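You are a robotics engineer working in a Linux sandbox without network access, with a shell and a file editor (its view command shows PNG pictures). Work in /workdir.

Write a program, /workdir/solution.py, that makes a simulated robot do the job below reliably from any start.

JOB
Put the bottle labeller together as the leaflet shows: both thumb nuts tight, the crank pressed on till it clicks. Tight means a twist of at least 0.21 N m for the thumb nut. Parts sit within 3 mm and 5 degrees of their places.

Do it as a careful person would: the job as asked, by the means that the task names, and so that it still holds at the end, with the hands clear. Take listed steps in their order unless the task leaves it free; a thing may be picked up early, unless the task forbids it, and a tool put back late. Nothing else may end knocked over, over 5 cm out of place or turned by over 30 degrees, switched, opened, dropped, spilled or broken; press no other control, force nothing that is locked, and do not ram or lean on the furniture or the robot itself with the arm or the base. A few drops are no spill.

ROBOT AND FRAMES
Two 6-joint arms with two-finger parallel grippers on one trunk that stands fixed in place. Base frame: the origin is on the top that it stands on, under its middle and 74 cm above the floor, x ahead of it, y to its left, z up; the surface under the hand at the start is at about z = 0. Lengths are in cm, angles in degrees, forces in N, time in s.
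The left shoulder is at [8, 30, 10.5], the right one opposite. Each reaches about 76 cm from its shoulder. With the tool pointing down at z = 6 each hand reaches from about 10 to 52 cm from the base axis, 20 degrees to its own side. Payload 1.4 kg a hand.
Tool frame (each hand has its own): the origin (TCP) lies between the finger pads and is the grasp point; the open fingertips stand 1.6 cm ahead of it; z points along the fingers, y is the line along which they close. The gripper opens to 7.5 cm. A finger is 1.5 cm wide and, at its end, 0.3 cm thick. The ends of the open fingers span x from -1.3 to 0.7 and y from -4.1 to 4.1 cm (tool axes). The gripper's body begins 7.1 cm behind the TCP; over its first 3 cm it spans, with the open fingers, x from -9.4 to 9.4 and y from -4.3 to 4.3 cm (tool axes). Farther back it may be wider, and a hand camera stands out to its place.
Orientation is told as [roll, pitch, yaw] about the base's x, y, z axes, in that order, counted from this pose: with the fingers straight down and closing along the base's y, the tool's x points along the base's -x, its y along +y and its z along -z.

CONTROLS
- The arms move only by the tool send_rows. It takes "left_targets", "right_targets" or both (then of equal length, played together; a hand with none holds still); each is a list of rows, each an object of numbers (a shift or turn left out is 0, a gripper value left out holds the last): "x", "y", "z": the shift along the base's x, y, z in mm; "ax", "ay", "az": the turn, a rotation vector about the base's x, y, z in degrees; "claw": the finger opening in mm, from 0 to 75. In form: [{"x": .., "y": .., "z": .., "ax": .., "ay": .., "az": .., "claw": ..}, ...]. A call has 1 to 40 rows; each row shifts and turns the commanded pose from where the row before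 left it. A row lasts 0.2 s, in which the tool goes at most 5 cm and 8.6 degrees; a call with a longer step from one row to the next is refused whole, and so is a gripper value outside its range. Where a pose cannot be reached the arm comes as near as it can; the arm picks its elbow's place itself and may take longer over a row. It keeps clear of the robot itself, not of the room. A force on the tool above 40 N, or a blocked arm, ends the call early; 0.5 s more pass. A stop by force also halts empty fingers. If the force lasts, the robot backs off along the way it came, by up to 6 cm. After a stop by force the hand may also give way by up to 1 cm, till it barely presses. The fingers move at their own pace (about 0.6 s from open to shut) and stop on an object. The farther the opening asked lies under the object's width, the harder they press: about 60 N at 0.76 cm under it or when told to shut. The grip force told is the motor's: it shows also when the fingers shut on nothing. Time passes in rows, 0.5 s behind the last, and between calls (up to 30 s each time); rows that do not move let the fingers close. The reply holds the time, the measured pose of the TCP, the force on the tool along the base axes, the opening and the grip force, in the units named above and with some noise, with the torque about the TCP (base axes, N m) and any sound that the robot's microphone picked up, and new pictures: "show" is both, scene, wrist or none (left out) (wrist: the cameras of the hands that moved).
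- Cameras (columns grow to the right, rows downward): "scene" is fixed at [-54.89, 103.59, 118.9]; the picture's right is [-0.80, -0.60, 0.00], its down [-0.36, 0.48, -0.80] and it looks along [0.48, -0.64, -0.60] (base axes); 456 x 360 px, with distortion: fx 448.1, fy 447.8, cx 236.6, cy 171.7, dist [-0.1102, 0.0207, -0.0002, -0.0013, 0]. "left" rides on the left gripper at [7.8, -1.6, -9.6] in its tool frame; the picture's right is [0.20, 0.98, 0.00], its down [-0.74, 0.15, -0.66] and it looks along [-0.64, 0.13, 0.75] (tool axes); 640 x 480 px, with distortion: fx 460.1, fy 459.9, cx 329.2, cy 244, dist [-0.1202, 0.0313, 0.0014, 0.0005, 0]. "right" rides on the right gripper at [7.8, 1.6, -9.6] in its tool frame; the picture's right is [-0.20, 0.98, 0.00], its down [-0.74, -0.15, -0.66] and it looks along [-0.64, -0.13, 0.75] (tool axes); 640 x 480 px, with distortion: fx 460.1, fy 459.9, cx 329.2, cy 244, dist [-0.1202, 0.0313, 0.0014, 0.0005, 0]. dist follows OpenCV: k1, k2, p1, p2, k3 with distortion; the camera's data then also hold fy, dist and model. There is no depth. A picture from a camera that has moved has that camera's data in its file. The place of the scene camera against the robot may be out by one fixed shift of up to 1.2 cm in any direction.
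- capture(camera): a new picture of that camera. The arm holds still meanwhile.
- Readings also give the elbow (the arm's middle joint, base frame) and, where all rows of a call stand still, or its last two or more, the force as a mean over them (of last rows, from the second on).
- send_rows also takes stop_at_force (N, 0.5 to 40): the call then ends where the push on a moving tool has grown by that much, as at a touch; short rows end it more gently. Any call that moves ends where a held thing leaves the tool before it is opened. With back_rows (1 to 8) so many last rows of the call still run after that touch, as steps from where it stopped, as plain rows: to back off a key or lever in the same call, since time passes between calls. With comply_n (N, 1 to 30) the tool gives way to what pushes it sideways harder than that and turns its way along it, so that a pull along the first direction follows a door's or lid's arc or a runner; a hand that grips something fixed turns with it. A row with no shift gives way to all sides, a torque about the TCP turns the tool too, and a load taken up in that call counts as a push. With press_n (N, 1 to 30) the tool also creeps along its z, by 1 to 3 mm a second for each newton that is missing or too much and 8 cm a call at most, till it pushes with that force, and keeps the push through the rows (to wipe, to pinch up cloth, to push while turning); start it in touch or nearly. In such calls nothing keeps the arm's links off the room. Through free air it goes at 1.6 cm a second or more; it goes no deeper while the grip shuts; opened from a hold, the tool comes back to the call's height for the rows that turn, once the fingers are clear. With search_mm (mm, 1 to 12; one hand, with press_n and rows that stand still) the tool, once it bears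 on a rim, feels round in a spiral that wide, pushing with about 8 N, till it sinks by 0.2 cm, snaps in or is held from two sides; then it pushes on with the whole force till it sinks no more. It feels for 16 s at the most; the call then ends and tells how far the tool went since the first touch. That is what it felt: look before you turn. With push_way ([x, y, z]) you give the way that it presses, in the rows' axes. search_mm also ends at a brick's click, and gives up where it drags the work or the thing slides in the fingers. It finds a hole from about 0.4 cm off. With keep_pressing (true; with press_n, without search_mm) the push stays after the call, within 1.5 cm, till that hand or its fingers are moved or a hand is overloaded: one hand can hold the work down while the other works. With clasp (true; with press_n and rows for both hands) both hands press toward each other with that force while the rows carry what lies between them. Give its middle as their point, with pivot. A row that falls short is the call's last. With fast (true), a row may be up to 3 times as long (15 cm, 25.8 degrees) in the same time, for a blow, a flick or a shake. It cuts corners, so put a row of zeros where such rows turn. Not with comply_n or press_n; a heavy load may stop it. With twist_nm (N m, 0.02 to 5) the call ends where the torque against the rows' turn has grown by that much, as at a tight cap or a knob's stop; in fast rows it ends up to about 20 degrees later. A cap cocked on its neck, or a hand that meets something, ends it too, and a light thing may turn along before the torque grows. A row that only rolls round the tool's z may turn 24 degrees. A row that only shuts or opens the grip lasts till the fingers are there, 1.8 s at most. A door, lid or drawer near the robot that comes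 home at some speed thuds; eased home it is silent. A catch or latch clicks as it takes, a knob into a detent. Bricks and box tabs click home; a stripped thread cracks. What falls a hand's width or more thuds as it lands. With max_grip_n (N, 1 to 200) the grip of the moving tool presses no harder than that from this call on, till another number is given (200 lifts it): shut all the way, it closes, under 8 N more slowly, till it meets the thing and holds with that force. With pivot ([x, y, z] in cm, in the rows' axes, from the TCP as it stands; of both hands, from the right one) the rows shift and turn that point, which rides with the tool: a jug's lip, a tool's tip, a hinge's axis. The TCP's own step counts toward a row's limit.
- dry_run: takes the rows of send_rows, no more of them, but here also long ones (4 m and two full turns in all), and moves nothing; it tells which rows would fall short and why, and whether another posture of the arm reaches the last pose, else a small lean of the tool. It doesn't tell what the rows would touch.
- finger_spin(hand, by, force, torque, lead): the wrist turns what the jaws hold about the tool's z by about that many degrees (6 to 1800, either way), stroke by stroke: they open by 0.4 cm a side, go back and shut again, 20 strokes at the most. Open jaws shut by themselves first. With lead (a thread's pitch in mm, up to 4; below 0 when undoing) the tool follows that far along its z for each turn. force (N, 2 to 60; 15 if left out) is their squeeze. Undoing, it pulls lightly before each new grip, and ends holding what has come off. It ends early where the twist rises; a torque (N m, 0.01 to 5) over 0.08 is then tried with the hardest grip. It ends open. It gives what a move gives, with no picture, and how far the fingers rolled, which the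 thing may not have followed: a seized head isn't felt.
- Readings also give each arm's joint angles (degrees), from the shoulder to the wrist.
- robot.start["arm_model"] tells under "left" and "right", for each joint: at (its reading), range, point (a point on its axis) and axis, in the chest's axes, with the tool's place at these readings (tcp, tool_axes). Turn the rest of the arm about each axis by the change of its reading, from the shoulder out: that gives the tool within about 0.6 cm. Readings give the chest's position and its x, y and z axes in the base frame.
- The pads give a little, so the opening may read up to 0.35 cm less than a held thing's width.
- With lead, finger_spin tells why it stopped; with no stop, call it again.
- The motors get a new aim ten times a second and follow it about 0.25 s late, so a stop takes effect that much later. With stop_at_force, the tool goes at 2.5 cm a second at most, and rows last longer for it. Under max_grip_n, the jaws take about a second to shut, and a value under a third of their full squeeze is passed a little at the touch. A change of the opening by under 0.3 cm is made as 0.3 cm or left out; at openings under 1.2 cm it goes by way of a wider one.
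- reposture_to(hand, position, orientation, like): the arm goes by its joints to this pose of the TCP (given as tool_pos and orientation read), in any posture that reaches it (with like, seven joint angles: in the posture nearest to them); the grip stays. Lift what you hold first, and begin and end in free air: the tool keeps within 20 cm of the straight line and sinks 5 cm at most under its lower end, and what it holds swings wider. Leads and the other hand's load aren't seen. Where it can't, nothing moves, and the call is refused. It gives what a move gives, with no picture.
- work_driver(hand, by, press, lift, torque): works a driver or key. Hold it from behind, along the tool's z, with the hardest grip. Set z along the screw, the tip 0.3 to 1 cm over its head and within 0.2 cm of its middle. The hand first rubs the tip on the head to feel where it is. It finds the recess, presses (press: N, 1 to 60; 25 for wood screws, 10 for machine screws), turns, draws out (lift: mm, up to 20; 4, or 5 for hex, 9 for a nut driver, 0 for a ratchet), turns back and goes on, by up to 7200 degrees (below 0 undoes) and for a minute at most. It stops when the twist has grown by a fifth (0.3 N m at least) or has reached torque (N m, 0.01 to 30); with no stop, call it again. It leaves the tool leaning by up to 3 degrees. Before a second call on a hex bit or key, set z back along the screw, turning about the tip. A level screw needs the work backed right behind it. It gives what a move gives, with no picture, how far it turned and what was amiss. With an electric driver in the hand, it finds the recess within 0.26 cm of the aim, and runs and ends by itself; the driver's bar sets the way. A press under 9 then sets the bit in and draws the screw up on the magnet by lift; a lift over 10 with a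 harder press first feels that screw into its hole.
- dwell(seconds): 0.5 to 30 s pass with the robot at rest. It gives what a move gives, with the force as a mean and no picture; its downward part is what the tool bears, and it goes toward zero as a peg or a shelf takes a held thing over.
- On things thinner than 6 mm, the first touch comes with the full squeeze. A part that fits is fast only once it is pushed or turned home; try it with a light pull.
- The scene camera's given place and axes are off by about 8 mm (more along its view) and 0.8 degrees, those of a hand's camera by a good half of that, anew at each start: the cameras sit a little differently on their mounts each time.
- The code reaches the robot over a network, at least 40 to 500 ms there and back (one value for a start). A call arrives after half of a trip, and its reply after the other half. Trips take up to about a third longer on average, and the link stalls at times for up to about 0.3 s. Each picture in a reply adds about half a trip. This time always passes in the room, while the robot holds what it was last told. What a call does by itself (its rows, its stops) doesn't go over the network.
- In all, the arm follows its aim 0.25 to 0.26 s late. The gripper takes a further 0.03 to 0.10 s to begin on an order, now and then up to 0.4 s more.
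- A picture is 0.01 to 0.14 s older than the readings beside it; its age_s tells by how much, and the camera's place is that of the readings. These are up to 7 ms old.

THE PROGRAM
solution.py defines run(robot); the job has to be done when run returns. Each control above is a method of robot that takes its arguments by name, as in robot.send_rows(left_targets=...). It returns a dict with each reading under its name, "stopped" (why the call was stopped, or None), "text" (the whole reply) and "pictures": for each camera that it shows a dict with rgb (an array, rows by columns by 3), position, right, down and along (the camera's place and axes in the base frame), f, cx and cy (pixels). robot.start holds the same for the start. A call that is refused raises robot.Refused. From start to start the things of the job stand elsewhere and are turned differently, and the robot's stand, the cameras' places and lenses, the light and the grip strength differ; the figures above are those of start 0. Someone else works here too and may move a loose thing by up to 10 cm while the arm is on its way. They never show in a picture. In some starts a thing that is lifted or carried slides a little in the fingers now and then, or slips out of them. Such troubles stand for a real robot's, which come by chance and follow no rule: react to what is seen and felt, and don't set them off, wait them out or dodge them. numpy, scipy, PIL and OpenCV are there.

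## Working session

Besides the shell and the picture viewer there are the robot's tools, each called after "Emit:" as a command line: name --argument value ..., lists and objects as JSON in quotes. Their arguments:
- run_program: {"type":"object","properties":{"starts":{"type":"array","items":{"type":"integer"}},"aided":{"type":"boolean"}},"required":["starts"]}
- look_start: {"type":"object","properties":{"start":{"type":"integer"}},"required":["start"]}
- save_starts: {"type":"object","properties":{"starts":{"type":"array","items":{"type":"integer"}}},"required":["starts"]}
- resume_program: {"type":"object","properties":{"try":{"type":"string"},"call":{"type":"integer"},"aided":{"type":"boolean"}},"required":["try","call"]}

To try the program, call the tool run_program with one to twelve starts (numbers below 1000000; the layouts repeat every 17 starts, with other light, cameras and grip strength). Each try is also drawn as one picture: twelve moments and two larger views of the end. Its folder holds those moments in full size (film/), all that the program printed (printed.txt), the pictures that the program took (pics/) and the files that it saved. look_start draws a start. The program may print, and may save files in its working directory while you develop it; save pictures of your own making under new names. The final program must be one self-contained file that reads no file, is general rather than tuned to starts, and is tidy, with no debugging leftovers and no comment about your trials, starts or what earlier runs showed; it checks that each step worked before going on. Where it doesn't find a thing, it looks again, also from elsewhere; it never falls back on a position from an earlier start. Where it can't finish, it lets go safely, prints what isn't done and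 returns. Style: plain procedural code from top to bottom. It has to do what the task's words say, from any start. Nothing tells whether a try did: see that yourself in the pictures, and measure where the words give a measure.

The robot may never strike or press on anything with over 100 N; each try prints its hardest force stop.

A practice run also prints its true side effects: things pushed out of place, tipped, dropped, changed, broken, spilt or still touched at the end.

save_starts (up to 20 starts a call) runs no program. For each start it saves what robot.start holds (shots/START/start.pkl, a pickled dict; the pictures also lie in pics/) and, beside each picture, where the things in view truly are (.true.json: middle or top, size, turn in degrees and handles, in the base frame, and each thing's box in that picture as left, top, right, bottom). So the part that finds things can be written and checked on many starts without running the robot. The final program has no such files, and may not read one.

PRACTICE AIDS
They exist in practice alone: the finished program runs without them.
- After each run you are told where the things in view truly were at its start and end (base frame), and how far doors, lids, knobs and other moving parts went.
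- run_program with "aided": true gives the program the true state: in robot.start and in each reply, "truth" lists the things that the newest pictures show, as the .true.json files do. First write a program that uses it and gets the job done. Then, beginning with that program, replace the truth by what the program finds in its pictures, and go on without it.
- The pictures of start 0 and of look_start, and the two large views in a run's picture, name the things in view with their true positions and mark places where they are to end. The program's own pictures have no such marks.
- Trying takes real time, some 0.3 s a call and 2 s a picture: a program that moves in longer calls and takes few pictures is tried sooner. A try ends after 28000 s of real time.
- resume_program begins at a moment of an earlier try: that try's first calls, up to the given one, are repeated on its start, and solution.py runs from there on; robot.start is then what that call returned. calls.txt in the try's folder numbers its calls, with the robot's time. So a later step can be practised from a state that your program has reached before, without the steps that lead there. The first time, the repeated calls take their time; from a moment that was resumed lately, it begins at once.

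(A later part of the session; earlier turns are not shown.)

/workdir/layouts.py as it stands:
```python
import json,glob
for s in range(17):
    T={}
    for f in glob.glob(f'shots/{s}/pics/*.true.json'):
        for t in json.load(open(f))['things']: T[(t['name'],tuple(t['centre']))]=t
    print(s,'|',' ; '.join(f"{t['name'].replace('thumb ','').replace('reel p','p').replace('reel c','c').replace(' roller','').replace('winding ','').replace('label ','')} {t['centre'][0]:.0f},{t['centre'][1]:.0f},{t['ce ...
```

```bash
cd /workdir && cat src/30_space.py src/40_moves.py
```

```text
# ---------------------------------------------------------------- free space

def shape_of(name):
    return SHAPES[name.rstrip(' 12')]


def corners(shape):
    """Points round the rims of a shape's solids."""
    if 'corners' not in shape:
        points = []
        for x, y, r, z0, z1 in shape.get('cyl', []):
            a = np.linspace(0, 2 * np.pi, 8 + 4 * int(r), endpoint=False)
            points += [(x + r * np.cos(b), y + r * np.sin(b), z) for b in a for z in (z0, z1)]
        for x0, x1, y0, y1, z0, z1 in shape.get('box', []):
            points += [(x, y, z) for x in np.linspace(x0, x1, 3) for y in np.linspace(y0, y1, 5) for z in (z0, z1)]
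        shape['corners'] = np.array(points)
    return shape['corners']


def middle_of(shape):
    return (corners(shape).min(0) + corners(shape).max(0)) / 2


def centre(name):
    return apply(THINGS[name], middle_of(shape_of(name)))


def gap_to_shape(shape, Q):
    gaps = []
    for x, y, r, z0, z1 in shape.get('cyl', []):
        gaps.append(np.c_[np.hypot(Q[:, 0] - x, Q[:, 1] - y) - r, np.maximum(z0 - Q[:, 2], Q[:, 2] - z1)])
    for box in shape.get('box', []):
        gaps.append(np.maximum(box[0::2] - Q, Q - box[1::2]))
    return np.min([norm(np.maximum(g, 0), axis=1) + np.minimum(g.max(1), 0) for g in gaps], 0)


def gap_to_things(P, skip=()):
    """Distance from each point to the table and to the things on it, exact up to 6 cm."""
    flat = P.reshape(-1, 3)
    gaps = flat[:, 2] - STATE['unseen height']
    for name, T in THINGS.items():
        if name not in skip:
            rim = apply(T, corners(shape_of(name)))
            low = np.flatnonzero(flat[:, 2] < rim[:, 2].max() + 6)
            near = low[(np.abs(flat[low, :2] - rim[:, :2].mean(0)) < np.ptp(rim[:, :2], axis=0) / 2 + 7).all(1)]
            if len(near):
                gaps[near] = np.minimum(gaps[near], gap_to_shape(shape_of(name), apply(inv(T), flat[near])))
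    return gaps.reshape(P.shape[:-1])


def gap_to_room(P):
    """Distance to the walls on the right, to the posts of the robot and to where the leaflet may be."""
    x, y, z = P[..., 0], P[..., 1], P[..., 2]
    gaps = [y + 70, np.maximum(y - STATE['wall'], 27 - x), np.hypot(x - 1, y) - 7]
    gaps += [np.maximum(np.hypot(x - a['base'][0], y - a['base'][1]) - 6.5, z - 15) for a in ARM.values()]
    if 'leaflet' not in THINGS:
        gaps.append(np.maximum(0.8 * (47 - x) + 0.58 * z, -37 - y))
    return np.min(gaps, 0)


def finger_balls():
    """Balls (x, y, z, r) that fill one finger, whose pad lies in the plane y = 0."""
    balls, z = [], 1.45
    while z > -7:
        r = np.interp(-z, [-1.6, 1.1, 5], [0.15, 0.39, 1.2])
        back = np.interp(-z, [-1.6, 1.3, 3.1, 5, 6.5], [-0.3, -3.0, -4.7, -7.6, -9.4])
        count = int((0.68 - back) / max(0.4, 1.7 * r)) + 1
        balls += [(x, r, z, r + 0.03 * (1.45 - z)) for x in np.linspace(back + r, 0.68 - r, count)]
        z -= max(0.4, 1.5 * r)
    return np.array(balls)


FINGER_BALLS = finger_balls()
BODY_BALLS = np.array([(x, y, -9.0, 2.3) for x in (-7.6, -4.4, -1.2) for y in (-3, 0, 3)]
                      + [(-4.4, 0, -13, 3.8), (-4.4, 0, -17, 4.2)])


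def hand_balls(hand, width):
    finger = FINGER_BALLS + (0, width / 2, 0, 0)
    eye = ARM[hand]['mount'][:3, 3]
    stalk = [np.r_[eye + (0.5, 0, -0.5), 2.2], np.r_[eye - (2.5, 0, 0), 1.2], np.r_[eye - (5, 0, 0), 1.2]]
    return np.vstack([finger, finger * (1, -1, 1, 1), BODY_BALLS, stalk])


def clearance(hand, q, width, skip=(), load=None):
    """The least gap round the hand, and round the points of its load, at each of the postures q."""
    balls = hand_balls(hand, width)
    if load is not None:
        balls = np.vstack([balls, np.c_[load, np.zeros(len(load))]])
    P = apply(true_pose(hand, q), balls[:, :3])
    _, links, axes = forward(hand, q)
    shoulder, upper = links[:, None, 1], links[:, None, 2] - links[:, None, 1]
    along = np.clip(((P - shoulder) * upper).sum(-1) / (upper * upper).sum(-1), 0, 1)
    to_arm = norm(P - shoulder - along[..., None] * upper, axis=-1) - 4
    gaps = np.minimum(np.minimum(gap_to_things(P, skip), gap_to_room(P)), to_arm) - balls[:, 3]
    motors = np.stack([links[:, 3], links[:, 4] - 6 * axes[:, 4]], 1)
    return np.minimum(gaps.min(1), np.minimum(gap_to_things(motors, skip), gap_to_room(motors)).min(1) - 4.8)


# ---------------------------------------------------------------- moving

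class Trouble(Exception):
    """A step did not go as planned; the scene has to be looked at again."""


def call(control, **arguments):
    STATE['reply'] = getattr(STATE['robot'], control)(**arguments)
    return STATE['reply']


def send(hand, path, claw=None, **options):
    """Plays a path of joint aims as rows. Returns whether it ran to its end."""
    path = np.vstack([ARM[hand]['aim'], path])
    T = forward(hand, path)[0]
    steps = np.c_[10 * np.diff(T[:, :3, 3], axis=0),
                  np.degrees(turn_of(T[1:, :3, :3] @ np.swapaxes(T[:-1, :3, :3], 1, 2)))]
    rows = [dict(zip(('x', 'y', 'z', 'ax', 'ay', 'az'), step.tolist())) for step in steps]
    if claw is not None:
        rows[0]['claw'] = float(np.clip(10 * claw, 0, 75))
    for first in range(0, len(rows), 40):
        reply = call('send_rows', **{hand + '_targets': rows[first:first + 40]}, **options)
        if reply['stopped'] or any('out of reach' in key for key in reply):
            ARM[hand]['aim'] = joints(hand)
            return False
    ARM[hand]['aim'] = path[-1]
    return True


def set_claw(hand, width, **options):
    send(hand, [ARM[hand]['aim']] * 2, claw=width, **options)


def paced(hand, knots):
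    """A path through these postures, in rows that start and end gently."""
    dense = np.vstack([np.linspace(a, b, 12)[1:] for a, b in zip(knots[:-1], knots[1:])])
    dense = np.vstack([knots[0], dense])
    T = forward(hand, dense)[0]
    swing = norm(turn_of(T[1:, :3, :3] @ np.swapaxes(T[:-1, :3, :3], 1, 2)), axis=1)
    effort = np.maximum(norm(np.diff(T[:, :3, 3], axis=0), axis=1) / 2.0, swing / 0.085)
    effort = np.r_[0, np.cumsum(np.maximum(effort, np.abs(np.diff(dense, axis=0)).max(1) / 0.085) + 1e-6)]
    s = np.linspace(0, 1, int(1.1 * effort[-1]) + 3)[1:]
    s = (s * s * (3 - 2 * s) + s) / 2 * effort[-1]
    return np.stack([np.interp(s, effort, column) for column in dense.T], 1)


def load_points(hand):
    load = ARM[hand]['load']
    return None if load is None else apply(load['pose'], corners(shape_of(load['name'])))


def route(hand, goal, width):
    """A path to the goal posture that keeps clear of everything known, or None."""
    start, load, lift = ARM[hand]['aim'], load_points(hand), np.radians([0, -1, 0, 0, 0, 0])
    ends = clearance(hand, np.array([start, goal]), width, load=load)
    routes = [[start, start + a * lift, goal + b * lift, goal]
              for a, b in sorted(((a, b) for a in (0, 6, 13, 24) for b in (0, 6, 13, 24)), key=sum)]
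    random = np.random.default_rng(0)
    for _ in range(60):
        via = (start + goal) / 2 + np.radians(random.normal([0, -15, 0, 0, 0, 0], [10, 15, 15, 15, 15, 15]))
        via = np.clip(via, np.radians(JOINT_LOW + 5), np.radians(JOINT_HIGH - 5))
        routes.append([start, start + random.choice([0, 8]) * lift, via, goal + random.choice([0, 8]) * lift, goal])
    best, best_room = None, -np.inf
    for knots in routes:
        path = paced(hand, knots)
        T = forward(hand, np.vstack([start, path]))[0][:, :3, 3]
        needed = np.minimum(1.8, np.minimum(ends[0] + 0.15 * norm(T[1:] - T[0], axis=1),
                                            ends[1] + 0.15 * norm(T[1:] - T[-1], axis=1)) - 0.2)
        gaps = clearance(hand, path, width, load=load)
        room = (gaps - needed).min()
        if room >= 0:
            return path
        if room > best_room and gaps.min() > min(0.6, ends.min() - 0.2):
            best, best_room = path, room
    return best


def travel(hand, goal, claw=None):
    path = route(hand, goal, max(opening(hand), claw or 0))
    if path is None:
        raise Trouble('no free way for the %s hand' % hand)
    if not send(hand, path, claw):
        raise Trouble('the %s hand was stopped on its way' % hand)


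def slide(hand, T, pace=1.0, **options):
    """Moves the tool in a straight line to the true pose T."""
    here = true_pose(hand, ARM[hand]['aim'])
    way = np.r_[T[:3, 3] - here[:3, 3], turn_of(T[:3, :3] @ here[:3, :3].T)]
    count = int(max(norm(way[:3]) / pace, norm(way[3:]) / 0.05)) + 1
    poses = np.array([nudged(here, way * s, here[:3, 3]) for s in np.linspace(0, 1, count + 1)[1:]])
    q, margin = solve(hand, poses)
    if margin.min() < -1:
        raise Trouble('the %s hand cannot reach that far' % hand)
    return send(hand, q, **options)


def settle(hand, T, within=0.08, tries=5):
    """Corrects the aim till the soft joints have brought the tool to the true pose T."""
    goal = solve(hand, T)[0]
    for _ in range(tries):
        if norm(true_pose(hand)[:3, 3] - T[:3, 3]) < within:
            break
        send(hand, [ARM[hand]['aim'] + np.clip(0.8 * (goal - joints(hand)), -0.02, 0.02)])
```

```bash
cd /workdir && cat src/50_seeing.py src/60_finding.py
```

```text
# ---------------------------------------------------------------- seeing

WIDTH, HEIGHT = 700, 530
FINGER_EDGES = [[(0.68, 0.29, 1.56), (0.68, 0.78, -1.1), (0.68, 2.42, -5.05)],
                [(0.55, 0, 1.6), (-0.25, 0, 1.58), (-0.5, 0, 1.42), (-1.45, 0, 0.48), (-3.0, 0.06, -1.28),
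                 (-4.65, 0.2, -3.08)]]
FINGER_PIECES = [
    [(x, y, 1.6) for x in (0.68, -0.3) for y in (0, 0.29)] + [(x, y, -1.1) for x in (0.68, -2.9) for y in (0, 0.78)],
    [(x, y, -1.1) for x in (0.68, -2.9) for y in (0, 0.78)] + [(x, 2.65, -5.5) for x in (0.68, -6.8)]
    + [(x, y, -7.2) for x in (0.68, -8.2) for y in (0.3, 2.65)]]
BODY_PIECE = [(x, y, z) for x in (-9.4, 1.0) for y in (-6, 6) for z in (-6.3, -10)]
HULLS = [np.unique(ConvexHull(p).equations.round(5), axis=0) for p in FINGER_PIECES + [BODY_PIECE]]


def make_view(hand, picture):
    """An undistorted picture as brightness and two tints, with the state of the hand that took it."""
    f, cx, cy = picture['f'], picture['cx'], picture['cy']
    lens = np.array([[f, 0, cx], [0, picture['fy'], cy], [0, 0, 1]])
    ideal = np.array([[f, 0, cx + 30], [0, f, cy + 25], [0, 0, 1]])
    mx, my = cv2.initUndistortRectifyMap(lens, np.array(picture['dist']), None, ideal, (WIDTH, HEIGHT), cv2.CV_32FC1)
    rgb = cv2.remap(picture['rgb'], mx, my, cv2.INTER_CUBIC, borderMode=cv2.BORDER_REPLICATE)
    r, g, b = cv2.split(np.log(cv2.GaussianBlur(rgb.astype(np.float32), (0, 0), 0.8) + 20))
    rows, columns = picture['rgb'].shape[:2]
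    view = dict(hand=hand, f=f, c=ideal[:2, 2], width=opening(hand), load=ARM[hand]['load'],
                q=inverse(hand, camera_pose(picture) @ inv(ARM[hand]['told']))[0],
                image=np.dstack([(r + g + b) / 3, 1.5 * (r - g), 1.5 * ((r + g) / 2 - b)]), rgb=rgb,
                inside=(mx > 3) & (my > 3) & (mx < columns - 4) & (my < rows - 4))
    place_view(view)
    return view


def place_view(view):
    view['tool'] = true_pose(view['hand'], view['q'])
    view['T'] = view['tool'] @ ARM[view['hand']]['mount']


def look(hand):
    return make_view(hand, STATE['robot'].capture(camera=hand)['pictures'][hand])


def project(view, P):
    c = (P - view['T'][:3, 3]) @ view['T'][:3, :3]
    return view['f'] * c[..., :2] / np.maximum(c[..., 2:], 0.5) + view['c']


def pixel(image, u):
    """The image's values at the pixels u, and zero outside it."""
    column, row = np.rint(u[..., 0]).astype(int), np.rint(u[..., 1]).astype(int)
    inside = (column >= 0) & (column < WIDTH) & (row >= 0) & (row < HEIGHT)
    return image[row * inside, column * inside] * inside


def segment(a, b, step):
    a, b = np.array(a, float), np.array(b, float)
    count = max(2, int(norm(b - a) / step))
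    return np.c_[a + (np.arange(count)[:, None] + 0.5) / count * (b - a), np.tile(unit(b - a), (count, 1))]


def circle(x, y, r, z, step):
    a = np.linspace(0, 2 * np.pi, max(12, int(2 * np.pi * r / step)), endpoint=False)
    return np.c_[x + r * np.cos(a), y + r * np.sin(a), z + 0 * a, -np.sin(a), np.cos(a), 0 * a]


def edges(shape, eye):
    """Points and tangents along a shape's sharp edges, and along its round sides as seen from the eye."""
    step = shape.get('step', 0.2)
    if 'edges' not in shape:
        found = [circle(x, y, r, z, step) for x, y, r, *ends in shape.get('cyl', []) + shape.get('ring', [])
                 for z in ends]
        for x0, x1, y0, y1, *ends in shape.get('box', []) + shape.get('slot', []):
            rim = [(x0, y0), (x1, y0), (x1, y1), (x0, y1)]
            found += [segment(rim[i - 1] + (z,), rim[i] + (z,), step) for i in range(4) for z in ends]
            found += [segment(p + (ends[0],), p + (ends[1],), step) for p in rim if len(ends) == 2]
        shape['edges'] = np.vstack(found)
    found = [shape['edges']]
    for x, y, r, z0, z1 in shape.get('cyl', []):
        away = np.hypot(eye[0] - x, eye[1] - y)
        for side in (-1, 1) if away > r else ():
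            a = np.arctan2(eye[1] - y, eye[0] - x) + side * np.arccos(r / away)
            foot = (x + r * np.cos(a), y + r * np.sin(a))
            found.append(segment(foot + (z0,), foot + (z1,), step))
    return np.vstack(found)


def behind_shape(shape, Q, eye, shrink):
    """Which of the points Q the shape hides from the eye, all in the shape's frame."""
    D, hidden = eye - Q + 1e-9, np.zeros(len(Q), bool)
    for x, y, r, z0, z1 in shape.get('cyl', []):
        p, a = Q[:, :2] - (x, y), (D[:, :2] ** 2).sum(1)
        b = (p * D[:, :2]).sum(1) / a
        half = np.sqrt(np.maximum(b * b - ((p * p).sum(1) - (r - shrink) ** 2) / a, 0))
        low, high = (z0 + shrink - Q[:, 2]) / D[:, 2], (z1 - shrink - Q[:, 2]) / D[:, 2]
        enter = np.maximum(np.maximum(-b - half, np.minimum(low, high)), 0)
        hidden |= enter < np.minimum(np.minimum(-b + half, np.maximum(low, high)), 1)
    for box in shape.get('box', []):
        low, high = (np.add(box[0::2], shrink) - Q) / D, (np.subtract(box[1::2], shrink) - Q) / D
        hidden |= np.maximum(np.minimum(low, high).max(1), 0) < np.minimum(np.maximum(low, high).min(1), 1)
    return hidden


def behind_hand(hand, width, Q):
    """Which of the points Q, in the tool's frame, the hand hides from its own camera."""
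    eye, hidden = ARM[hand]['mount'][:3, 3], np.zeros(len(Q), bool)
    for hull, side, out in [(h, s, width / 2) for h in HULLS[:2] for s in (-1, 1)] + [(HULLS[2], 1, 0)]:
        p, e = Q * (1, side, 1) - (0, out, 0), eye * (1, side, 1) - (0, out, 0)
        rate = (e - p) @ hull[:, :3].T + 1e-9
        s = (0.08 - p @ hull[:, :3].T - hull[:, 3]) / rate
        hidden |= np.maximum(np.where(rate < 0, s, 0).max(1), 0) < np.minimum(np.where(rate > 0, s, 1).min(1), 1)
    return hidden


def behind_things(view, P, name):
    """Which of the points P are hidden by things other than the named one."""
    eye, hidden = view['T'][:3, 3], np.zeros(len(P), bool)
    others = dict(THINGS)
    if view['load']:
        others[view['load']['name']] = view['tool'] @ view['load']['pose']
    u = project(view, P)
    for other, T in others.items():
        if other != name and len(P):
            box = project(view, apply(T, corners(shape_of(other))))
            near = ((u > box.min(0) - 15) & (u < box.max(0) + 15)).all(1) & ~hidden
            if near.any():
                hidden[near] = behind_shape(shape_of(other), apply(inv(T), P[near]), apply(inv(T), eye), 0.12)
    return hidden


def own_edges(view, name, T):
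    """Points and tangents of the edges that the thing itself does not hide."""
    eye = apply(inv(T), view['T'][:3, 3])
    E = edges(shape_of(name), eye)
    E = E[~behind_shape(shape_of(name), E[:, :3], eye, 0.012)]
    return apply(T, E[:, :3]), E[:, 3:] @ T[:3, :3].T


def normals(view, P, tangents):
    u = project(view, P)
    return u, unit((project(view, P + 0.01 * tangents) - u)[..., ::-1] * (-1, 1))


def outline(view, name, T):
    """The edge points of a thing that should show in a view, their pixels and their normals there."""
    P, tangents = own_edges(view, name, T)
    u, n = normals(view, P, tangents)
    shows = pixel(view['inside'], u) & ((P - view['T'][:3, 3]) @ view['T'][:3, 2] > 2)
    shows[shows] = ~behind_hand(view['hand'], view['width'], apply(inv(view['tool']), P[shows]))
    shows[shows] = ~behind_things(view, P[shows], name)
    return P[shows], u[shows], n[shows]


def match(view, u, n, reach, faint=0.04):
    """Offsets along the normals to the nearest clear edge in the picture, and how clear each is."""
    s = np.arange(-int(reach) - 2, int(reach) + 3, dtype=np.float32)
    profile = 0
    for aside in (-1.2, 0, 1.2):
        at = (u[:, None] + s[:, None] * n[:, None] + aside * (n[:, ::-1] * (1, -1))[:, None]).astype(np.float32)
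        profile = profile + cv2.remap(view['image'], at[..., 0], at[..., 1], cv2.INTER_LINEAR,
                                      borderMode=cv2.BORDER_REPLICATE) / 3
    slope = norm(profile[:, 2:] - profile[:, :-2], axis=2) / 2
    a, b, c, s = slope[:, :-2], slope[:, 1:-1], slope[:, 2:], s[2:-2]
    merit = ((b >= a) & (b > c)) * b / (b + faint) * np.exp(-0.5 * (s / (0.7 * reach)) ** 2)
    best = np.arange(len(u)), merit.argmax(1)
    a, b, c = a[best], b[best], c[best]
    offset = s[best[1]] + np.clip(0.5 * (a - c) / (a - 2 * b + c - 1e-9), -0.5, 0.5)
    return offset, (merit[best] > 0) * b * b / (b * b + 0.02 ** 2)


def slopes(view, P, n, pivot):
    """How far each edge moves along its normal in the picture, per shift and turn about the pivot."""
    c = (P - view['T'][:3, 3]) @ view['T'][:3, :3]
    g = view['f'] / c[:, 2:] * np.c_[n, -(n * c[:, :2]).sum(1) / c[:, 2]] @ view['T'][:3, :3].T
    return np.c_[g, np.cross(P - pivot, g)]


def change(A, B, pivot):
    """The shift and turn about the pivot that take frame A to frame B."""
    M = B @ inv(A)
    return np.concatenate([apply(M, pivot) - pivot, turn_of(M[:3, :3])])


def fit(name, T, views, reaches, spread, slack=1.5):
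    """Refines a thing's pose on its edges in the views.

    The spread is how far the pose may be off, as six deviations along the base axes. Each view may also
    be off by some pixels of slack. Returns the pose, the share of edges found, their number and the
    information that they give.
    """
    middle, first, size = middle_of(shape_of(name)), T, 6 + 2 * len(views)
    stiff = np.diag(np.r_[spread, [slack] * (size - 6)] ** -2.0)
    offsets = np.zeros((len(views), 2))
    for reach in reaches:
        pivot, rows, misses, weights = apply(T, middle), [], [], []
        for i, view in enumerate(views):
            P, u, n = outline(view, name, T)
            if len(P) > 3:
                miss, weight = match(view, u + offsets[i], n, reach)
                row = np.zeros((len(P), size))
                row[:, :6], row[:, 6 + 2 * i:8 + 2 * i] = slopes(view, P, n, pivot), n
                rows.append(row), misses.append(miss), weights.append(weight)
        if not rows:
            return T, 0.0, 0, np.zeros((6, 6))
        J, miss, weight = np.vstack(rows), np.concatenate(misses), np.concatenate(weights)
        drift, x = np.r_[change(first, T, pivot), offsets.ravel()], np.zeros(size)
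        for _ in range(5):
            w = weight / (1 + ((miss - J @ x) / (0.35 * reach)) ** 2) ** 2 / max(1.5, 0.5 * reach) ** 2
            information = J.T @ (J * w[:, None])
            x = np.linalg.solve(information + stiff, J.T @ (w * miss) - stiff @ drift)
        T, offsets = nudged(T, x[:6], pivot), offsets + x[6:].reshape(-1, 2)
    share = np.mean(weight * np.exp(-0.5 * (miss - J @ x) ** 2))
    return T, share, len(miss), information[:6, :6]


def fit_mount(view):
    """Finds where the camera truly sits on its hand, from the edges of the fingers."""
    hand = view['hand']
    lines = [(np.array(line) + (0, view['width'] / 2, 0)) * (1, side, 1) for line in FINGER_EDGES for side in (-1, 1)]
    E = np.vstack([segment(a, b, 0.1) for line in lines for a, b in zip(line[:-1], line[1:])])
    told = mount = ARM[hand]['told']
    stiff = np.diag(np.repeat([0.5, 0.005], 3) ** -2.0)
    for reach in (40, 30, 20, 12, 8, 5, 3, 2, 2):
        camera, eye = dict(view, T=mount), mount[:3, 3]
        u, n = normals(camera, E[:, :3], E[:, 3:])
        shows = (u[:, 0] > 40) & (u[:, 0] < WIDTH - 40) & (u[:, 1] < HEIGHT - 40)
        miss, weight = match(camera, u[shows], n[shows], reach, faint=0.25)
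        J, x = -slopes(camera, E[shows, :3], n[shows], eye), np.zeros(6)
        for _ in range(8):
            w = weight / (1 + ((miss - J @ x) / (0.3 * reach)) ** 2) ** 2 / (0.8 * reach) ** 2
            x = np.linalg.solve(J.T @ (J * w[:, None]) + stiff, J.T @ (w * miss) - stiff @ change(told, mount, eye))
        mount = nudged(mount, x, eye)
    return mount, np.mean(np.abs(miss - J @ x) < 1)


# ---------------------------------------------------------------- finding things

def open_view(view):
    """The part of the picture that the hand leaves free."""
    if 'open' not in view:
        mask, camera = view['inside'].astype(np.uint8), dict(view, T=ARM[view['hand']]['mount'])
        for piece in [(np.array(p) + (0, view['width'] / 2, 0)) * (1, s, 1) for p in FINGER_PIECES for s in (-1, 1)]:
            cv2.fillConvexPoly(mask, cv2.convexHull(project(camera, piece).astype(np.int32)), 0)
        mask[HEIGHT - 70:] = 0
        view['open'] = cv2.erode(mask, np.ones((9, 9), np.uint8))
    return view['open']


def edge_maps(view, tolerance):
    """For each of eight directions, how clear an edge of that direction lies within the tolerance."""
    key = ('edges', tolerance)
    if key not in view:
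        image = cv2.GaussianBlur(view['image'], (0, 0), 1.0)
        gx, gy = (cv2.Sobel(image, cv2.CV_32F, *order) / 8 for order in ((1, 0), (0, 1)))
        a, b = (gx * gx - gy * gy).sum(2), 2 * (gx * gy).sum(2)
        power = np.hypot(a, b) + 1e-9
        clear = power / (power + 0.015 ** 2) * open_view(view)
        disc = cv2.getStructuringElement(cv2.MORPH_ELLIPSE, (2 * tolerance + 1,) * 2)
        maps = []
        for angle in np.arange(8) * np.pi / 4:
            along = np.maximum((a * np.cos(angle) + b * np.sin(angle)) / power, 0) ** 2
            maps.append(cv2.dilate(cv2.blur((255 * clear * along).astype(np.uint8), (3, 3)), disc))
        view[key] = np.array(maps)
    return view[key]


def rate_places(name, R, places, views, tolerance):
    """How well the views show a thing's edges, if it is turned by R and has its middle at each of the places."""
    total, count = np.zeros(len(places)), np.zeros(len(places))
    blocks = np.unique(places[:, :2] // 12, axis=0, return_inverse=True)[1].ravel()
    for block in range(blocks.max() + 1):
        among = np.flatnonzero(blocks == block)
        middle = places[among].mean(0)
        for view in views:
            if np.abs(project(view, middle) - view['c']).max() > 520:
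                continue
            P, tangents = own_edges(view, name, frame(R, middle - R @ middle_of(shape_of(name))))
            few = np.linspace(0, len(P) - 1, min(len(P), 70)).astype(int)
            n = normals(view, P[few], tangents[few])[1]
            direction = np.rint(np.arctan2(n[:, 1], n[:, 0]) * 8 / np.pi).astype(int) % 8
            u = project(view, P[few] + (places[among] - middle)[:, None])
            column, row = np.clip(u[..., 0], 0, WIDTH - 1).astype(int), np.clip(u[..., 1], 0, HEIGHT - 1).astype(int)
            found = edge_maps(view, tolerance)[direction, row, column] * colour_map(view, name)[row, column]
            total[among] += found.mean(1) / 255
            count[among] += open_view(view)[row, column].mean(1)
    return total / (count + 0.3)


def balance_white(views):
    """Takes the brightest quarter of one camera's pictures for white."""
    samples = [view['image'][open_view(view) > 0][::20] for view in views]
    bright = np.vstack([s[s[:, 0] > np.percentile(s[:, 0], 75)] for s in samples])
    ARM[views[0]['hand']]['white'] = np.median(bright, 0)


def colour_map(view, name, within=7):
    """Marks the pixels that lie near a patch of the thing's colour."""
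    colour = shape_of(name).get('colour')
    if (colour, within) not in view:
        near = np.ones((HEIGHT, WIDTH), np.uint8)
        if colour:
            image = view['image'] - ARM[view['hand']]['white']
            tint, (tolerance, darkest, lightest) = np.array(colour[:2]), colour[2:]
            share = np.clip(image[..., 1:] @ tint / (tint @ tint), 0.55, 1.25)
            near = (norm(image[..., 1:] - share[..., None] * tint, axis=2) < tolerance) & \
                   (image[..., 0] > darkest) & (image[..., 0] < lightest)
            near = cv2.erode(near.astype(np.uint8), np.ones((3, 3), np.uint8))
        view[colour, within] = cv2.dilate(near, np.ones((2 * within + 1,) * 2, np.uint8))
    return view[colour, within]


def grid(x0, x1, y0, y1, step=0.5):
    return np.mgrid[x0:x1 + 0.01:step, y0:y1 + 0.01:step].reshape(2, -1).T


def best_poses(name, options, views, tolerance, count):
    """The best rated poses, apart from one another, among options of a turn and places for the middle."""
    rated = []
    for R, places in options:
        if len(places):
            rates = rate_places(name, R, places, views, tolerance)
            for _ in range(3):
                i = rates.argmax()
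                rated.append((rates[i], R, places[i]))
                rates[norm(places - places[i], axis=1) < 2] = 0
    chosen = []
    for _, R, place in sorted(rated, key=lambda entry: -entry[0]):
        if len(chosen) < count and sum(norm(place - other) < 2 for _, other in chosen) < 3:
            chosen.append((R, place))
    return [frame(R, place - R @ middle_of(shape_of(name))) for R, place in chosen]


def ground(xy):
    """The height of the table, a board or the deck's plate at these places."""
    height = np.zeros(xy.shape[:-1])
    for name in LANDMARKS:
        if name in THINGS:
            plate, T = SHAPES[name]['box'][0], THINGS[name]
            on = (np.abs((xy - T[:2, 3]) @ T[:2, :2]) < (plate[1], plate[3])).all(-1)
            height[on] = plate[5]
    return height


def upright(up):
    """The least turn that makes this direction point upward."""
    up = unit(np.array(up, float))
    axis = np.cross(up, UP)
    return turn(np.arccos(np.clip(up[2], -1, 1)) * (unit(axis) if norm(axis) > 1e-6 else np.array([1.0, 0, 0])))


def resting_options(name, xy):
    """Each way in which a part may lie, with the places of its middle when it rests at each of xy."""
    shape = shape_of(name)
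    rim, options = corners(shape) - middle_of(shape), []
    for up in shape['ups']:
        sweep = np.ptp(rim, axis=0).max() / 2 * (np.hypot(up[0], up[1]) if is_round(shape) else 1)
        for yaw in np.linspace(0, 2 * np.pi, max(1, int(9 * sweep)), endpoint=False):
            R = about(2, yaw) @ upright(up)
            points = rim @ R.T
            z = (ground(xy[:, None] + 0.9 * points[:, :2]) - points[:, 2]).max(1)
            options.append((R, np.c_[xy, z]))
    return options


def is_round(shape):
    return 'box' not in shape


def agreement(name, T, views):
    """The share of a part's outline, over all views, that lies beside its colour."""
    hits = [pixel(colour_map(view, name, 5), outline(view, name, T)[1]) for view in views]
    return np.concatenate(hits).mean() if sum(map(len, hits)) else 0.0


def views_of(point, views, count=5):
    """Those of the views that show a point best."""
    def merit(view):
        shown = pixel(open_view(view), project(view, point + np.vstack([np.eye(3), -np.eye(3)]))).mean()
        return shown * ((point - view['T'][:3, 3]) @ view['T'][:3, 2] > 5) / norm(point - view['T'][:3, 3])
    return [view for view in sorted(views, key=merit, reverse=True)[:count] if merit(view) > 0.008]


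def refine(name, T, views, reaches=(12, 8, 5, 3, 2, 2)):
    """Fits a part to the views that show it. Returns its pose and how well it fits."""
    views = views_of(apply(T, middle_of(shape_of(name))), views)
    T, share, count, _ = fit(name, T, views, reaches, [1, 1, 0.5, 0.3, 0.3, 0.3])
    return T, share * agreement(name, T, views) * count / (count + 15) if count else 0.0


def search(name, views, xy, count=8):
    """Poses of a part over the places xy, with how well each fits the views, the best first."""
    places = np.c_[xy, ground(xy) + 1.2]
    coloured, shown = np.zeros(len(xy)), np.zeros(len(xy))
    for view in views:
        u = project(view, places)
        free = pixel(open_view(view), u) * ((places - view['T'][:3, 3]) @ view['T'][:3, 2] > 5)
        coloured += free * pixel(colour_map(view, name, 30), u)
        shown += free
    xy = xy[(coloured > 0.55 * shown) & (gap_to_things(places, skip=[name] + list(LANDMARKS)) > 0.3)]
    starts = best_poses(name, resting_options(name, xy), views, 5, count)
    found = [refine(name, T, views) for T in starts]
    free = [(T, score) for T, score in found
            if gap_to_things(apply(T, middle_of(shape_of(name)))[None], skip=[name])[0] > 0.1]
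    return sorted(free, key=lambda entry: -entry[1])


# ---------------------------------------------------------------- calibration

LANDMARKS = {'deck': (26, 44, -30, -4), 'right board': (24, 44, -56, -36), 'left board': (22, 44, 2, 26)}


def sight(name, view, starts, reaches):
    """Fits a landmark in one view. A good fit is kept as a sighting, for the calibration."""
    fits = [fit(name, T, [view], reaches, [2, 2, 2, 0.06, 0.06, 0.06], slack=0.01) for T in starts]
    T, share, count, information = max(fits, key=lambda found: found[1] * found[2] / (found[2] + 40))
    if share < 0.5 or count < 70:
        return None
    pivot = apply(T, middle_of(shape_of(name)))
    spread = inv(information + 1e-3 * np.eye(6))
    eye = view['T'][:3, 3]
    lever = np.eye(6)
    lever[:3, 3:] = np.cross(np.eye(3), pivot - eye).T
    spread = 4 * spread + lever @ np.diag(np.repeat([0.06, 0.003], 3) ** 2) @ lever.T
    STATE['sightings'] = [s for s in STATE['sightings'] if s['view'] is not view or s['name'] != name]
    STATE['sightings'].append(dict(name=name, view=view, seen=inv(view['T']) @ T, weight=np.linalg.cholesky(inv(spread)).T))
    return T


def calibrate(views):
    """Finds the offsets of the arms, and the places of the landmarks on the table, that fit all sightings."""
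    names = sorted({s['name'] for s in STATE['sightings']})
    spread = np.tile(np.repeat([0.03, 0.03, 0.5, 0.02, 0.08, 0.005], 3), 2)

    def misfit(x):
        ARM['left']['fix'], ARM['right']['fix'] = x[:18], x[18:36]
        for name, (px, py, yaw) in zip(names, x[36:].reshape(-1, 3)):
            THINGS[name] = frame(about(2, yaw), (px, py, 0))
        misses = [x[:36] / spread]
        for hand in ARM:
            own = [s for s in STATE['sightings'] if s['view']['hand'] == hand]
            q = np.array([s['view']['q'] for s in own] + [PARKED[hand]])
            tools = true_pose(hand, q)
            misses.append((tools - forward(hand, q)[0])[:, :3, 3].mean(0) / 0.3)
            for s, camera in zip(own, tools @ ARM[hand]['mount']):
                miss = s['weight'] @ change(THINGS[s['name']], camera @ s['seen'], centre(s['name']))
                misses.append(miss / (1 + miss @ miss / 25) ** 0.35)
        return np.concatenate(misses)

    places = [(*THINGS[name][:2, 3], np.arctan2(THINGS[name][1, 0], THINGS[name][0, 0])) for name in names]
    first = np.r_[ARM['left']['fix'], ARM['right']['fix'], np.ravel(places)]
    misfit(least_squares(misfit, first, x_scale=np.r_[spread, [1, 1, 0.03] * len(names)], max_nfev=8).x)
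    for view in views:
        place_view(view)


def find_landmark(name, views):
    """Looks for a landmark in the views of one hand, till three of them agree on it."""
    x0, x1, y0, y1 = LANDMARKS[name]
    expected = centre(name) if name in THINGS else np.array([(x0 + x1) / 2, (y0 + y1) / 2, 0])
    points = np.c_[grid(-12, 12, -12, 12, 3), np.zeros(81)] + expected * (1, 1, 0)
    found = []
    for view in sorted(views, key=lambda v: -pixel(open_view(v), project(v, points)).mean())[:6]:
        height = middle_of(shape_of(name))[2]
        places = np.array([(x, y, height + z) for x, y in grid(x0, x1, y0, y1, 0.8) for z in (-1.2, 0, 1.2)])
        options = [(about(2, yaw), places) for yaw in np.radians(np.arange(-28, 29, 4))]
        T = sight(name, view, best_poses(name, options, [view], 7, 5), (20, 14, 9, 6, 4, 3, 2))
        if T is not None:
            found.append(T)
            if sum(norm(T[:3, 3] - other[:3, 3]) < 4 for other in found) >= 3:
                break
    if found:
        typical = min(found, key=lambda T: sum(norm(T[:3, 3] - other[:3, 3]) for other in found))
        THINGS.setdefault(name, typical)
    return bool(found)
```

```bash
cd /workdir && cat dev.py && cat explore2.py && cat fake.py && cat t10.py t13.py && python layouts.py
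```

```text
import glob,pickle,cv2,numpy as np
from mont import mont
np.set_printoptions(precision=2,suppress=True,linewidth=200)
for f in sorted(glob.glob('/workdir/src/*.py')): exec(compile(open(f).read(),f,'exec'))
def draw(v,items,s=1,crop=None,gain=1.5):
    im=cv2.resize(np.clip(v['rgb']*float(gain),0,255).astype(np.uint8),None,fx=s,fy=s,interpolation=cv2.INTER_CUBIC); c=None
    for name,T in items:
        u=outline(v,name,T)[1]
        if c is None: c=project(v,apply(T,middle_of(shape_of(name))))*s
        for a in np.rint((u+.5)*s-.5).astype(int): im[max(a[1],0):a[1]+1+(s>2),max(a[0],0):a[0]+1+(s>2)]=(255,0,255)
    if crop: im=cv2.getRectSubPix(im,(crop,crop),(float(round(c[0]))+.5,float(round(c[1]))+.5))
    return im
def explore_views(run):
    L=pickle.load(open(f'/workdir/runs/{run}/log.pkl','rb')); THINGS.clear()
    STATE.update({'reply':L[0],'wall':-59,'unseen height':0})
    for h in('right','left'): set_up_arm(h,L[0])
    V=[]
    for r in L[1:]:
        STATE['reply']=r['read']; h=r['hand']; v=make_view(h,r['pictures'][h]); v.update(tag=r['tag'],of=r.get('of'),truth=r['truth'])
        if r['tag']=='park': ARM[h]['mount'],s=fit_mount(v); place_view(v); print(h,'mount',s.round(2),change(ARM[h]['told'],ARM[h]['mount'],ARM[h]['told'][:3,3]))
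        V.append(v)
    return L,V
def calibrated(run):
    L,V=explore_views(run); A,T=pickle.load(open(f'/workdir/runs/{run}/cal.pkl','rb')); ARM.update(A); THINGS.update(T)
    for v in V: place_view(v)
    return L,V

import pickle
LOG=[]
def snap(h,tag):
    r=STATE['robot'].capture(camera=h); r['tag']=tag; r['hand']=h; r['read']={k:v for k,v in STATE['reply'].items() if k not in('pictures','truth','arm_model')}; LOG.append(r); return r
def views_of(h,p,n,rng,dist=(15,24)):
    M=ARM[h]['mount']; N=3000
    R=about(2,rng.uniform(-np.pi,np.pi,N))@about(0,rng.uniform(-.9,.9,N))@about(1,rng.uniform(-.6,1.0,N))@DOWN
    d=rng.uniform(*dist,N); c=apply(M,unit(np.array([0,-.17,1]))*d[:,None])
    T=frame(R,p-(R@c[...,None])[...,0]); q,m=solve(h,T); ok=m>4
    q,T,d=q[ok],T[ok],d[ok]; e=unit((T@M)[:,:3,3]-p); k=(e[:,2]>.5)&(clearance(h,q,7.5)>1.8); q,e,d=q[k],e[k],d[k]; out=[]; c=-d*.03
    if not len(q): return []
    nov=np.full(len(q),.8)
    for i in range(n):
        j=(nov+c).argmax(); out.append(q[j]); nov=np.minimum(nov,norm(e-e[j],axis=1))
    return sorted(out,key=lambda q:q[5])
def glide(h,q,w=None):
    try: travel(h,q,w)
    except Trouble as e: print(e,STATE['reply']['stopped'],np.degrees(joints(h)).round(),np.degrees(q).round())
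def run(robot):
    STATE.update({'robot':robot,'reply':robot.start,'wall':-59,'unseen height':6.5}); rng=np.random.default_rng(0); LOG.append(robot.start)
    for h in('right','left'): set_up_arm(h,robot.start)
    THINGS['deck']=shift(34.5,-15,0)
    for h in PARKED: glide(h,PARKED[h],7.5); snap(h,'park')
    seen={}
    def note(r):
        for t in r.get('truth',[]): seen[(t['name'],round(t['centre'][0]/2),round(t['centre'][1]/2))]=t
    note(robot.start)
    for h,pts in(('right',[(34,-15,3),(34,-25,3),(24,-36,1),(44,-36,1),(34,-45,1),(24,-54,1),(44,-54,1),(52,-22,3)]),('left',[(34,-8,3),(24,4,1),(44,4,1),(34,14,1),(24,24,1),(44,24,1),(52,10,3)])):
        for p in pts:
            for q in views_of(h,np.array(p,float),2,rng,(26,34)): glide(h,q); note(snap(h,'survey'))
        for t in list(seen.values()):
            c=np.array(t['centre'])
            if t['name'] in('leaflet','parts board','labeller deck') or c[2]<0 or (c[1]>-15)!=(h=='left'): continue
            for q in views_of(h,c,6 if t['name'] in('crank','thumb nut') else 4,rng): glide(h,q); snap(h,t['name'])['of']=t
        glide(h,PARKED[h])
    glide('left',solve('left',frame(about(2,-1.3)@about(1,-.85)@DOWN,(14,15,22)))[0])
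    for w in (7.5,2):
        for yaw in(0,45,90,135,170):
            q,m=solve('right',frame(about(2,np.radians(yaw))@DOWN,(21,-10,13)))
            glide('right',q,w); snap('left','gripper')
    pickle.dump(LOG,open('log.pkl','wb'))
import sys,pickle,numpy as np
ns={}; exec(open('solution.py').read(),ns)
from scipy.spatial.transform import Rotation as Ro
class R:
    def __init__(s): s.start=pickle.load(open('shots/3/start.pkl','rb')); s.r=dict(s.start); s.n=0
    def send_rows(s,**k):
        for h in('left','right'):
            for row in k.get(h+'_targets',[]):
                s.n+=1
                d=np.array([row.get(a,0) for a in 'xyz']); a=np.array([row.get(a,0) for a in('ax','ay','az')])
                assert np.linalg.norm(d)<=50 and np.linalg.norm(a)<=8.6,(d,a)
                s.r[h+'_tool_pos']=np.array(s.r[h+'_tool_pos'])+d/10
                s.r[h+'_orientation']=(Ro.from_rotvec(a,degrees=True)*Ro.from_euler('xyz',s.r[h+'_orientation'],degrees=True)).as_euler('xyz',degrees=True)
        return dict(s.r)
    def capture(s,camera): return {**s.r,'pictures':{}}
r=R(); ns['run'](r); print(r.n,len(ns['LOG']))
from dev import *
import time,sys
for run in sys.argv[1:]:
    L,V=explore_views(run); STATE['sightings']=[]; t0=time.time()
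    S={h:[v for v in V if v['hand']==h and v['tag']=='survey'] for h in ARM}
    for h in ARM:
        ms=[fit_mount(v) for v in S[h][:6]]; print(h,np.array([np.r_[change(ARM[h]['told'],m,ARM[h]['told'][:3,3])*[1,1,1,57,57,57],s] for m,s in ms]).std(0)); ARM[h]['mount']=max(ms,key=lambda m:m[1])[0]
    for v in V: place_view(v)
    for name,h in(('deck','right'),('right board','right'),('left board','left'),('deck','left')):
        n=len(STATE['sightings']); print(name,h,find_landmark(name,S[h]),len(STATE['sightings'])-n,THINGS[name][:3,3],round(time.time()-t0,1))
        calibrate(V)
    for reaches in((14,9,6,4,3,2),(5,3,2,2)):
        for v in S['right']+S['left']:
            for name in LANDMARKS: sight(name,v,[THINGS[name]],reaches)
        calibrate(V); print(len(STATE['sightings']),round(time.time()-t0,1))
    for h in ARM: print(h,ARM[h]['fix']*np.repeat([57.3,57.3,1,57.3,1,57.3],3))
    for n in LANDMARKS: print(n,THINGS[n][:2,3],np.degrees(np.arctan2(THINGS[n][1,0],THINGS[n][0,0])).round(1))
    print([(t['name'],t['centre'],t['yaw']) for t in L[0]['truth'] if t['name'] in('parts board','labeller deck')])
    m=np.array([norm(s['weight']@change(THINGS[s['name']],s['view']['T']@s['seen'],centre(s['name']))) for s in STATE['sightings']]); print(m.round(1))
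    pickle.dump((ARM,THINGS),open(f'runs/{run}/cal.pkl','wb'))
mont([cv2.resize(draw(v,list(THINGS.items())),None,fx=.7,fy=.7,interpolation=cv2.INTER_AREA) for v in S['right'][::2]+S['left'][::4]],4,gain=1)
from dev import *
import time,sys
ORDER=['reel plate','reel cover','label reel','thumb nut 1','thumb nut 2','bridge bar','winding spool','press roller','crank','peel plate','guide roller 1','guide roller 2']
for run in sys.argv[1:]:
    L,V=calibrated(run); truth={tuple(t['centre']):t for v in V for t in v['truth']}; ims=[]
    THINGS['leaflet']=None; lf=[t for t in truth.values() if t['name']=='leaflet'][0]
    THINGS['leaflet']=frame(about(2,np.radians(lf['yaw']+90)),(lf['centre'][0],lf['centre'][1],0))@shift(-9.65)@frame(about(1,-np.radians(54.5)))
    for h in ARM: balance_white([v for v in V if v['hand']==h and v['tag']=='survey'])
    for i,n in enumerate(ORDER):
        h='left' if i<5 else 'right'; S=[v for v in V if v['hand']==h and v['tag']=='survey']; t0=time.time()
        r=search(n,S,grid(14,54,-5,32) if i<5 else grid(14,54,-64,-25))
        if not r: print(n,'none'); continue
        T,s=r[0]; THINGS[n]=T; c=centre(n); t=min((t for t in truth.values() if t['name']==n.rstrip(' 12')),key=lambda t:norm(c-t['centre']))
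        C=[v for v in V if v['of'] and v['of']['name']==t['name'] and norm(np.subtract(v['of']['centre'],t['centre']))<1]
        T2,s2=refine(n,T,C+S); THINGS[n]=T2
        print(n.ljust(15),f'{time.time()-t0:.1f}s',np.array([x[1] for x in r]),'other',max([x[1] for x in r if norm(apply(x[0],middle_of(shape_of(n)))-c)>2]+[0]).__round__(2),'err',c-t['centre'],'tilt',np.degrees(np.arccos(T[2,2])).round(),t['tilt'],'close',round(s2,2),centre(n)-c,np.degrees(np.arccos(T2[2,2])).round())
        ims+=[draw(v,[(n,T2)],2,320) for v in (C+views_of(c,S))[:2]]
    pickle.dump(THINGS,open(f'runs/{run}/things.pkl','wb'))
mont(ims,6,gain=1)
0 | crank 46,-58,1.5 T94 y-98 ; guide 34,-34,3.3 ; guide 48,-41,2.5 ; reel 25,25,3.1 ; press 24,-55,3.3 ; cover 45,12,1.9 ; plate 48,26,1.8 T8 y-165 ; nut 39,28,1.2 T48 y111 ; spool 35,-43,3.5
1 | crank 39,-44,1.8 T90 y-130 ; guide 18,-54,1.1 T90 y-80 ; guide 36,-32,3.3 ; reel 25,24,3.1 ; press 27,-54,3.3 ; cover 42,11,1.9 ; plate 40,24,1.9 ; nut 28,8,1.5 ; spool 48,-54,3.5
2 | crank 33,-53,1.8 T90 y-145 ; guide 26,-55,3.3 ; guide 32,-34,3.3 ; press 50,-45,1.5 T90 y88 ; plate 47,26,1.9 T9 y-145 ; nut 26,10,1.5 ; nut 36,25,1.5 ; spool 33,-45,3.5
3 | crank 32,-40,1.8 T90 y-179 ; guide 34,-29,2.5 T44 y111 ; guide 46,-55,3.3 ; reel 25,18,3.1 ; press 38,-55,3.3 ; cover 43,6,1.9 ; plate 42,28,1.9 T9 y-16 ; nut 23,4,1.5 ; nut 28,3,1.5 ; spool 49,-38,3.2 T12 y39
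4 | crank 45,-34,1.8 T90 y59 ; guide 41,-29,2.0 T64 y-123 ; reel 28,26,3.1 ; press 42,-41,3.3 ; cover 34,7,1.9 ; plate 47,27,1.8 T8 y167 ; nut 21,8,1.5 ; nut 28,16,1.5 ; spool 26,-56,3.5
5 | crank 43,-52,1.8 T86 y-9 ; green roll-on bottle 54,15,-23.2 ; orange ball cup 45,24,-26.2 ; press 31,-52,3.3 ; purple ball cup 45,15,-26.2 ; purple roll-on bottle 54,24,-23.2 ; cover 20,5,1.5 T16 y-10 ; plate 42,23,1.8 T8 y-45 ; nut 26,23,0.8 T11 y0 ; spool 37,-41,3.5
6 | crank 36,-52,1.8 T90 y65 ; guide 27,-42,3.3 ; guide 48,-40,2.5 ; reel 21,26,3.1 ; press 33,-38,3.3 ; cover 39,8,1.9 ; plate 42,20,1.9 ; nut 21,5,1.5 ; nut 30,6,1.5 ; spool 41,-37,3.5
7 | crank 36,-44,1.8 T90 y60 ; guide 26,-54,3.3 ; guide 31,-29,2.0 T64 y-143 ; reel 22,8,3.1 ; press 36,-60,1.6 T91 y0 ; cover 22,24,1.9 ; plate 39,28,1.9 ; nut 29,11,1.5 ; nut 33,6,1.5 ; spool 42,-38,3.5
8 | crank 43,-41,1.8 T90 y133 ; guide 25,-54,3.3 ; guide 36,-29,2.4 T49 y9 ; reel 26,26,3.1 ; press 17,-50,1.5 T90 y-84 ; cover 42,12,1.9 ; plate 37,26,1.9 ; nut 27,17,1.5 ; nut 29,12,1.5 ; spool 49,-50,3.3 T14 y180
9 | crank 40,-31,1.4 T90 y-6 ; guide 29,-38,3.3 ; guide 51,-41,1.1 T90 y-89 ; reel 22,20,3.1 ; press 37,-51,3.3 ; cover 41,9,1.9 ; plate 40,26,1.8 T8 y-129 ; nut 28,13,1.5 ; nut 31,8,1.5 ; spool 40,-38,3.5
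10 | crank 38,-50,1.8 T90 y-48 ; guide 17,-42,1.1 T90 y-89 ; guide 28,-29,2.1 T61 y-7 ; reel 23,13,3.1 ; press 31,-51,3.3 ; cover 46,6,1.9 ; plate 39,23,1.9 ; nut 26,1,1.2 T48 y44 ; nut 34,0,1.1 T46 y-70 ; spool 49,-36,3.2 T13 y40
11 | crank 45,-49,1.5 T90 y9 ; guide 31,-52,3.3 ; guide 48,-55,1.1 T90 y96 ; press 29,-58,3.3 ; cover 41,-1,1.9 ; plate 22,11,1.9 ; nut 29,-1,1.5 ; spool 42,-38,3.5
12 | crank 41,-42,1.8 T90 y-139 ; guide 33,-38,3.3 ; guide 36,-58,2.5 ; reel 22,23,2.8 T13 y94 ; press 30,-52,3.3 ; cover 44,12,1.9 ; plate 42,25,1.9 ; nut 21,7,0.7 ; nut 32,6,1.5 ; spool 41,-33,3.5
13 | crank 35,-55,1.8 T90 y-49 ; guide 22,-34,1.1 T90 y-177 ; guide 44,-55,3.3 ; reel 34,22,2.9 T14 y8 ; press 23,-60,3.3 ; cover 37,-1,1.9 ; plate 46,22,1.8 T9 y174 ; nut 24,8,1.5 ; nut 47,9,1.5 ; spool 39,-38,3.5
14 | crank 34,-45,1.8 T90 y170 ; guide 27,-56,3.3 ; guide 34,-55,3.3 ; reel 25,25,3.1 ; press 46,-50,3.3 ; cover 36,8,1.9 ; plate 43,20,1.9 ; nut 28,11,1.5 ; nut 48,10,0.7 ; spool 44,-41,3.5
15 | crank 26,-55,1.5 T89 y-94 ; guide 37,-34,3.3 ; guide 37,-44,3.3 ; reel 24,3,3.1 ; press 43,-60,1.5 T90 y-16 ; cover 36,5,1.9 ; plate 40,26,1.8 T8 y135 ; nut 20,14,1.5 ; nut 21,26,0.8 T11 y-119 ; spool 44,-36,3.5
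16 | crank 38,-42,1.8 T90 y-171 ; guide 30,-44,3.3 ; guide 37,-36,3.3 ; reel 26,27,3.1 ; press 36,-54,3.3 ; plate 42,24,1.9 ; nut 21,4,1.1 T42 y-159 ; nut 27,2,1.2 T49 y170 ; spool 25,-56,3.5
```

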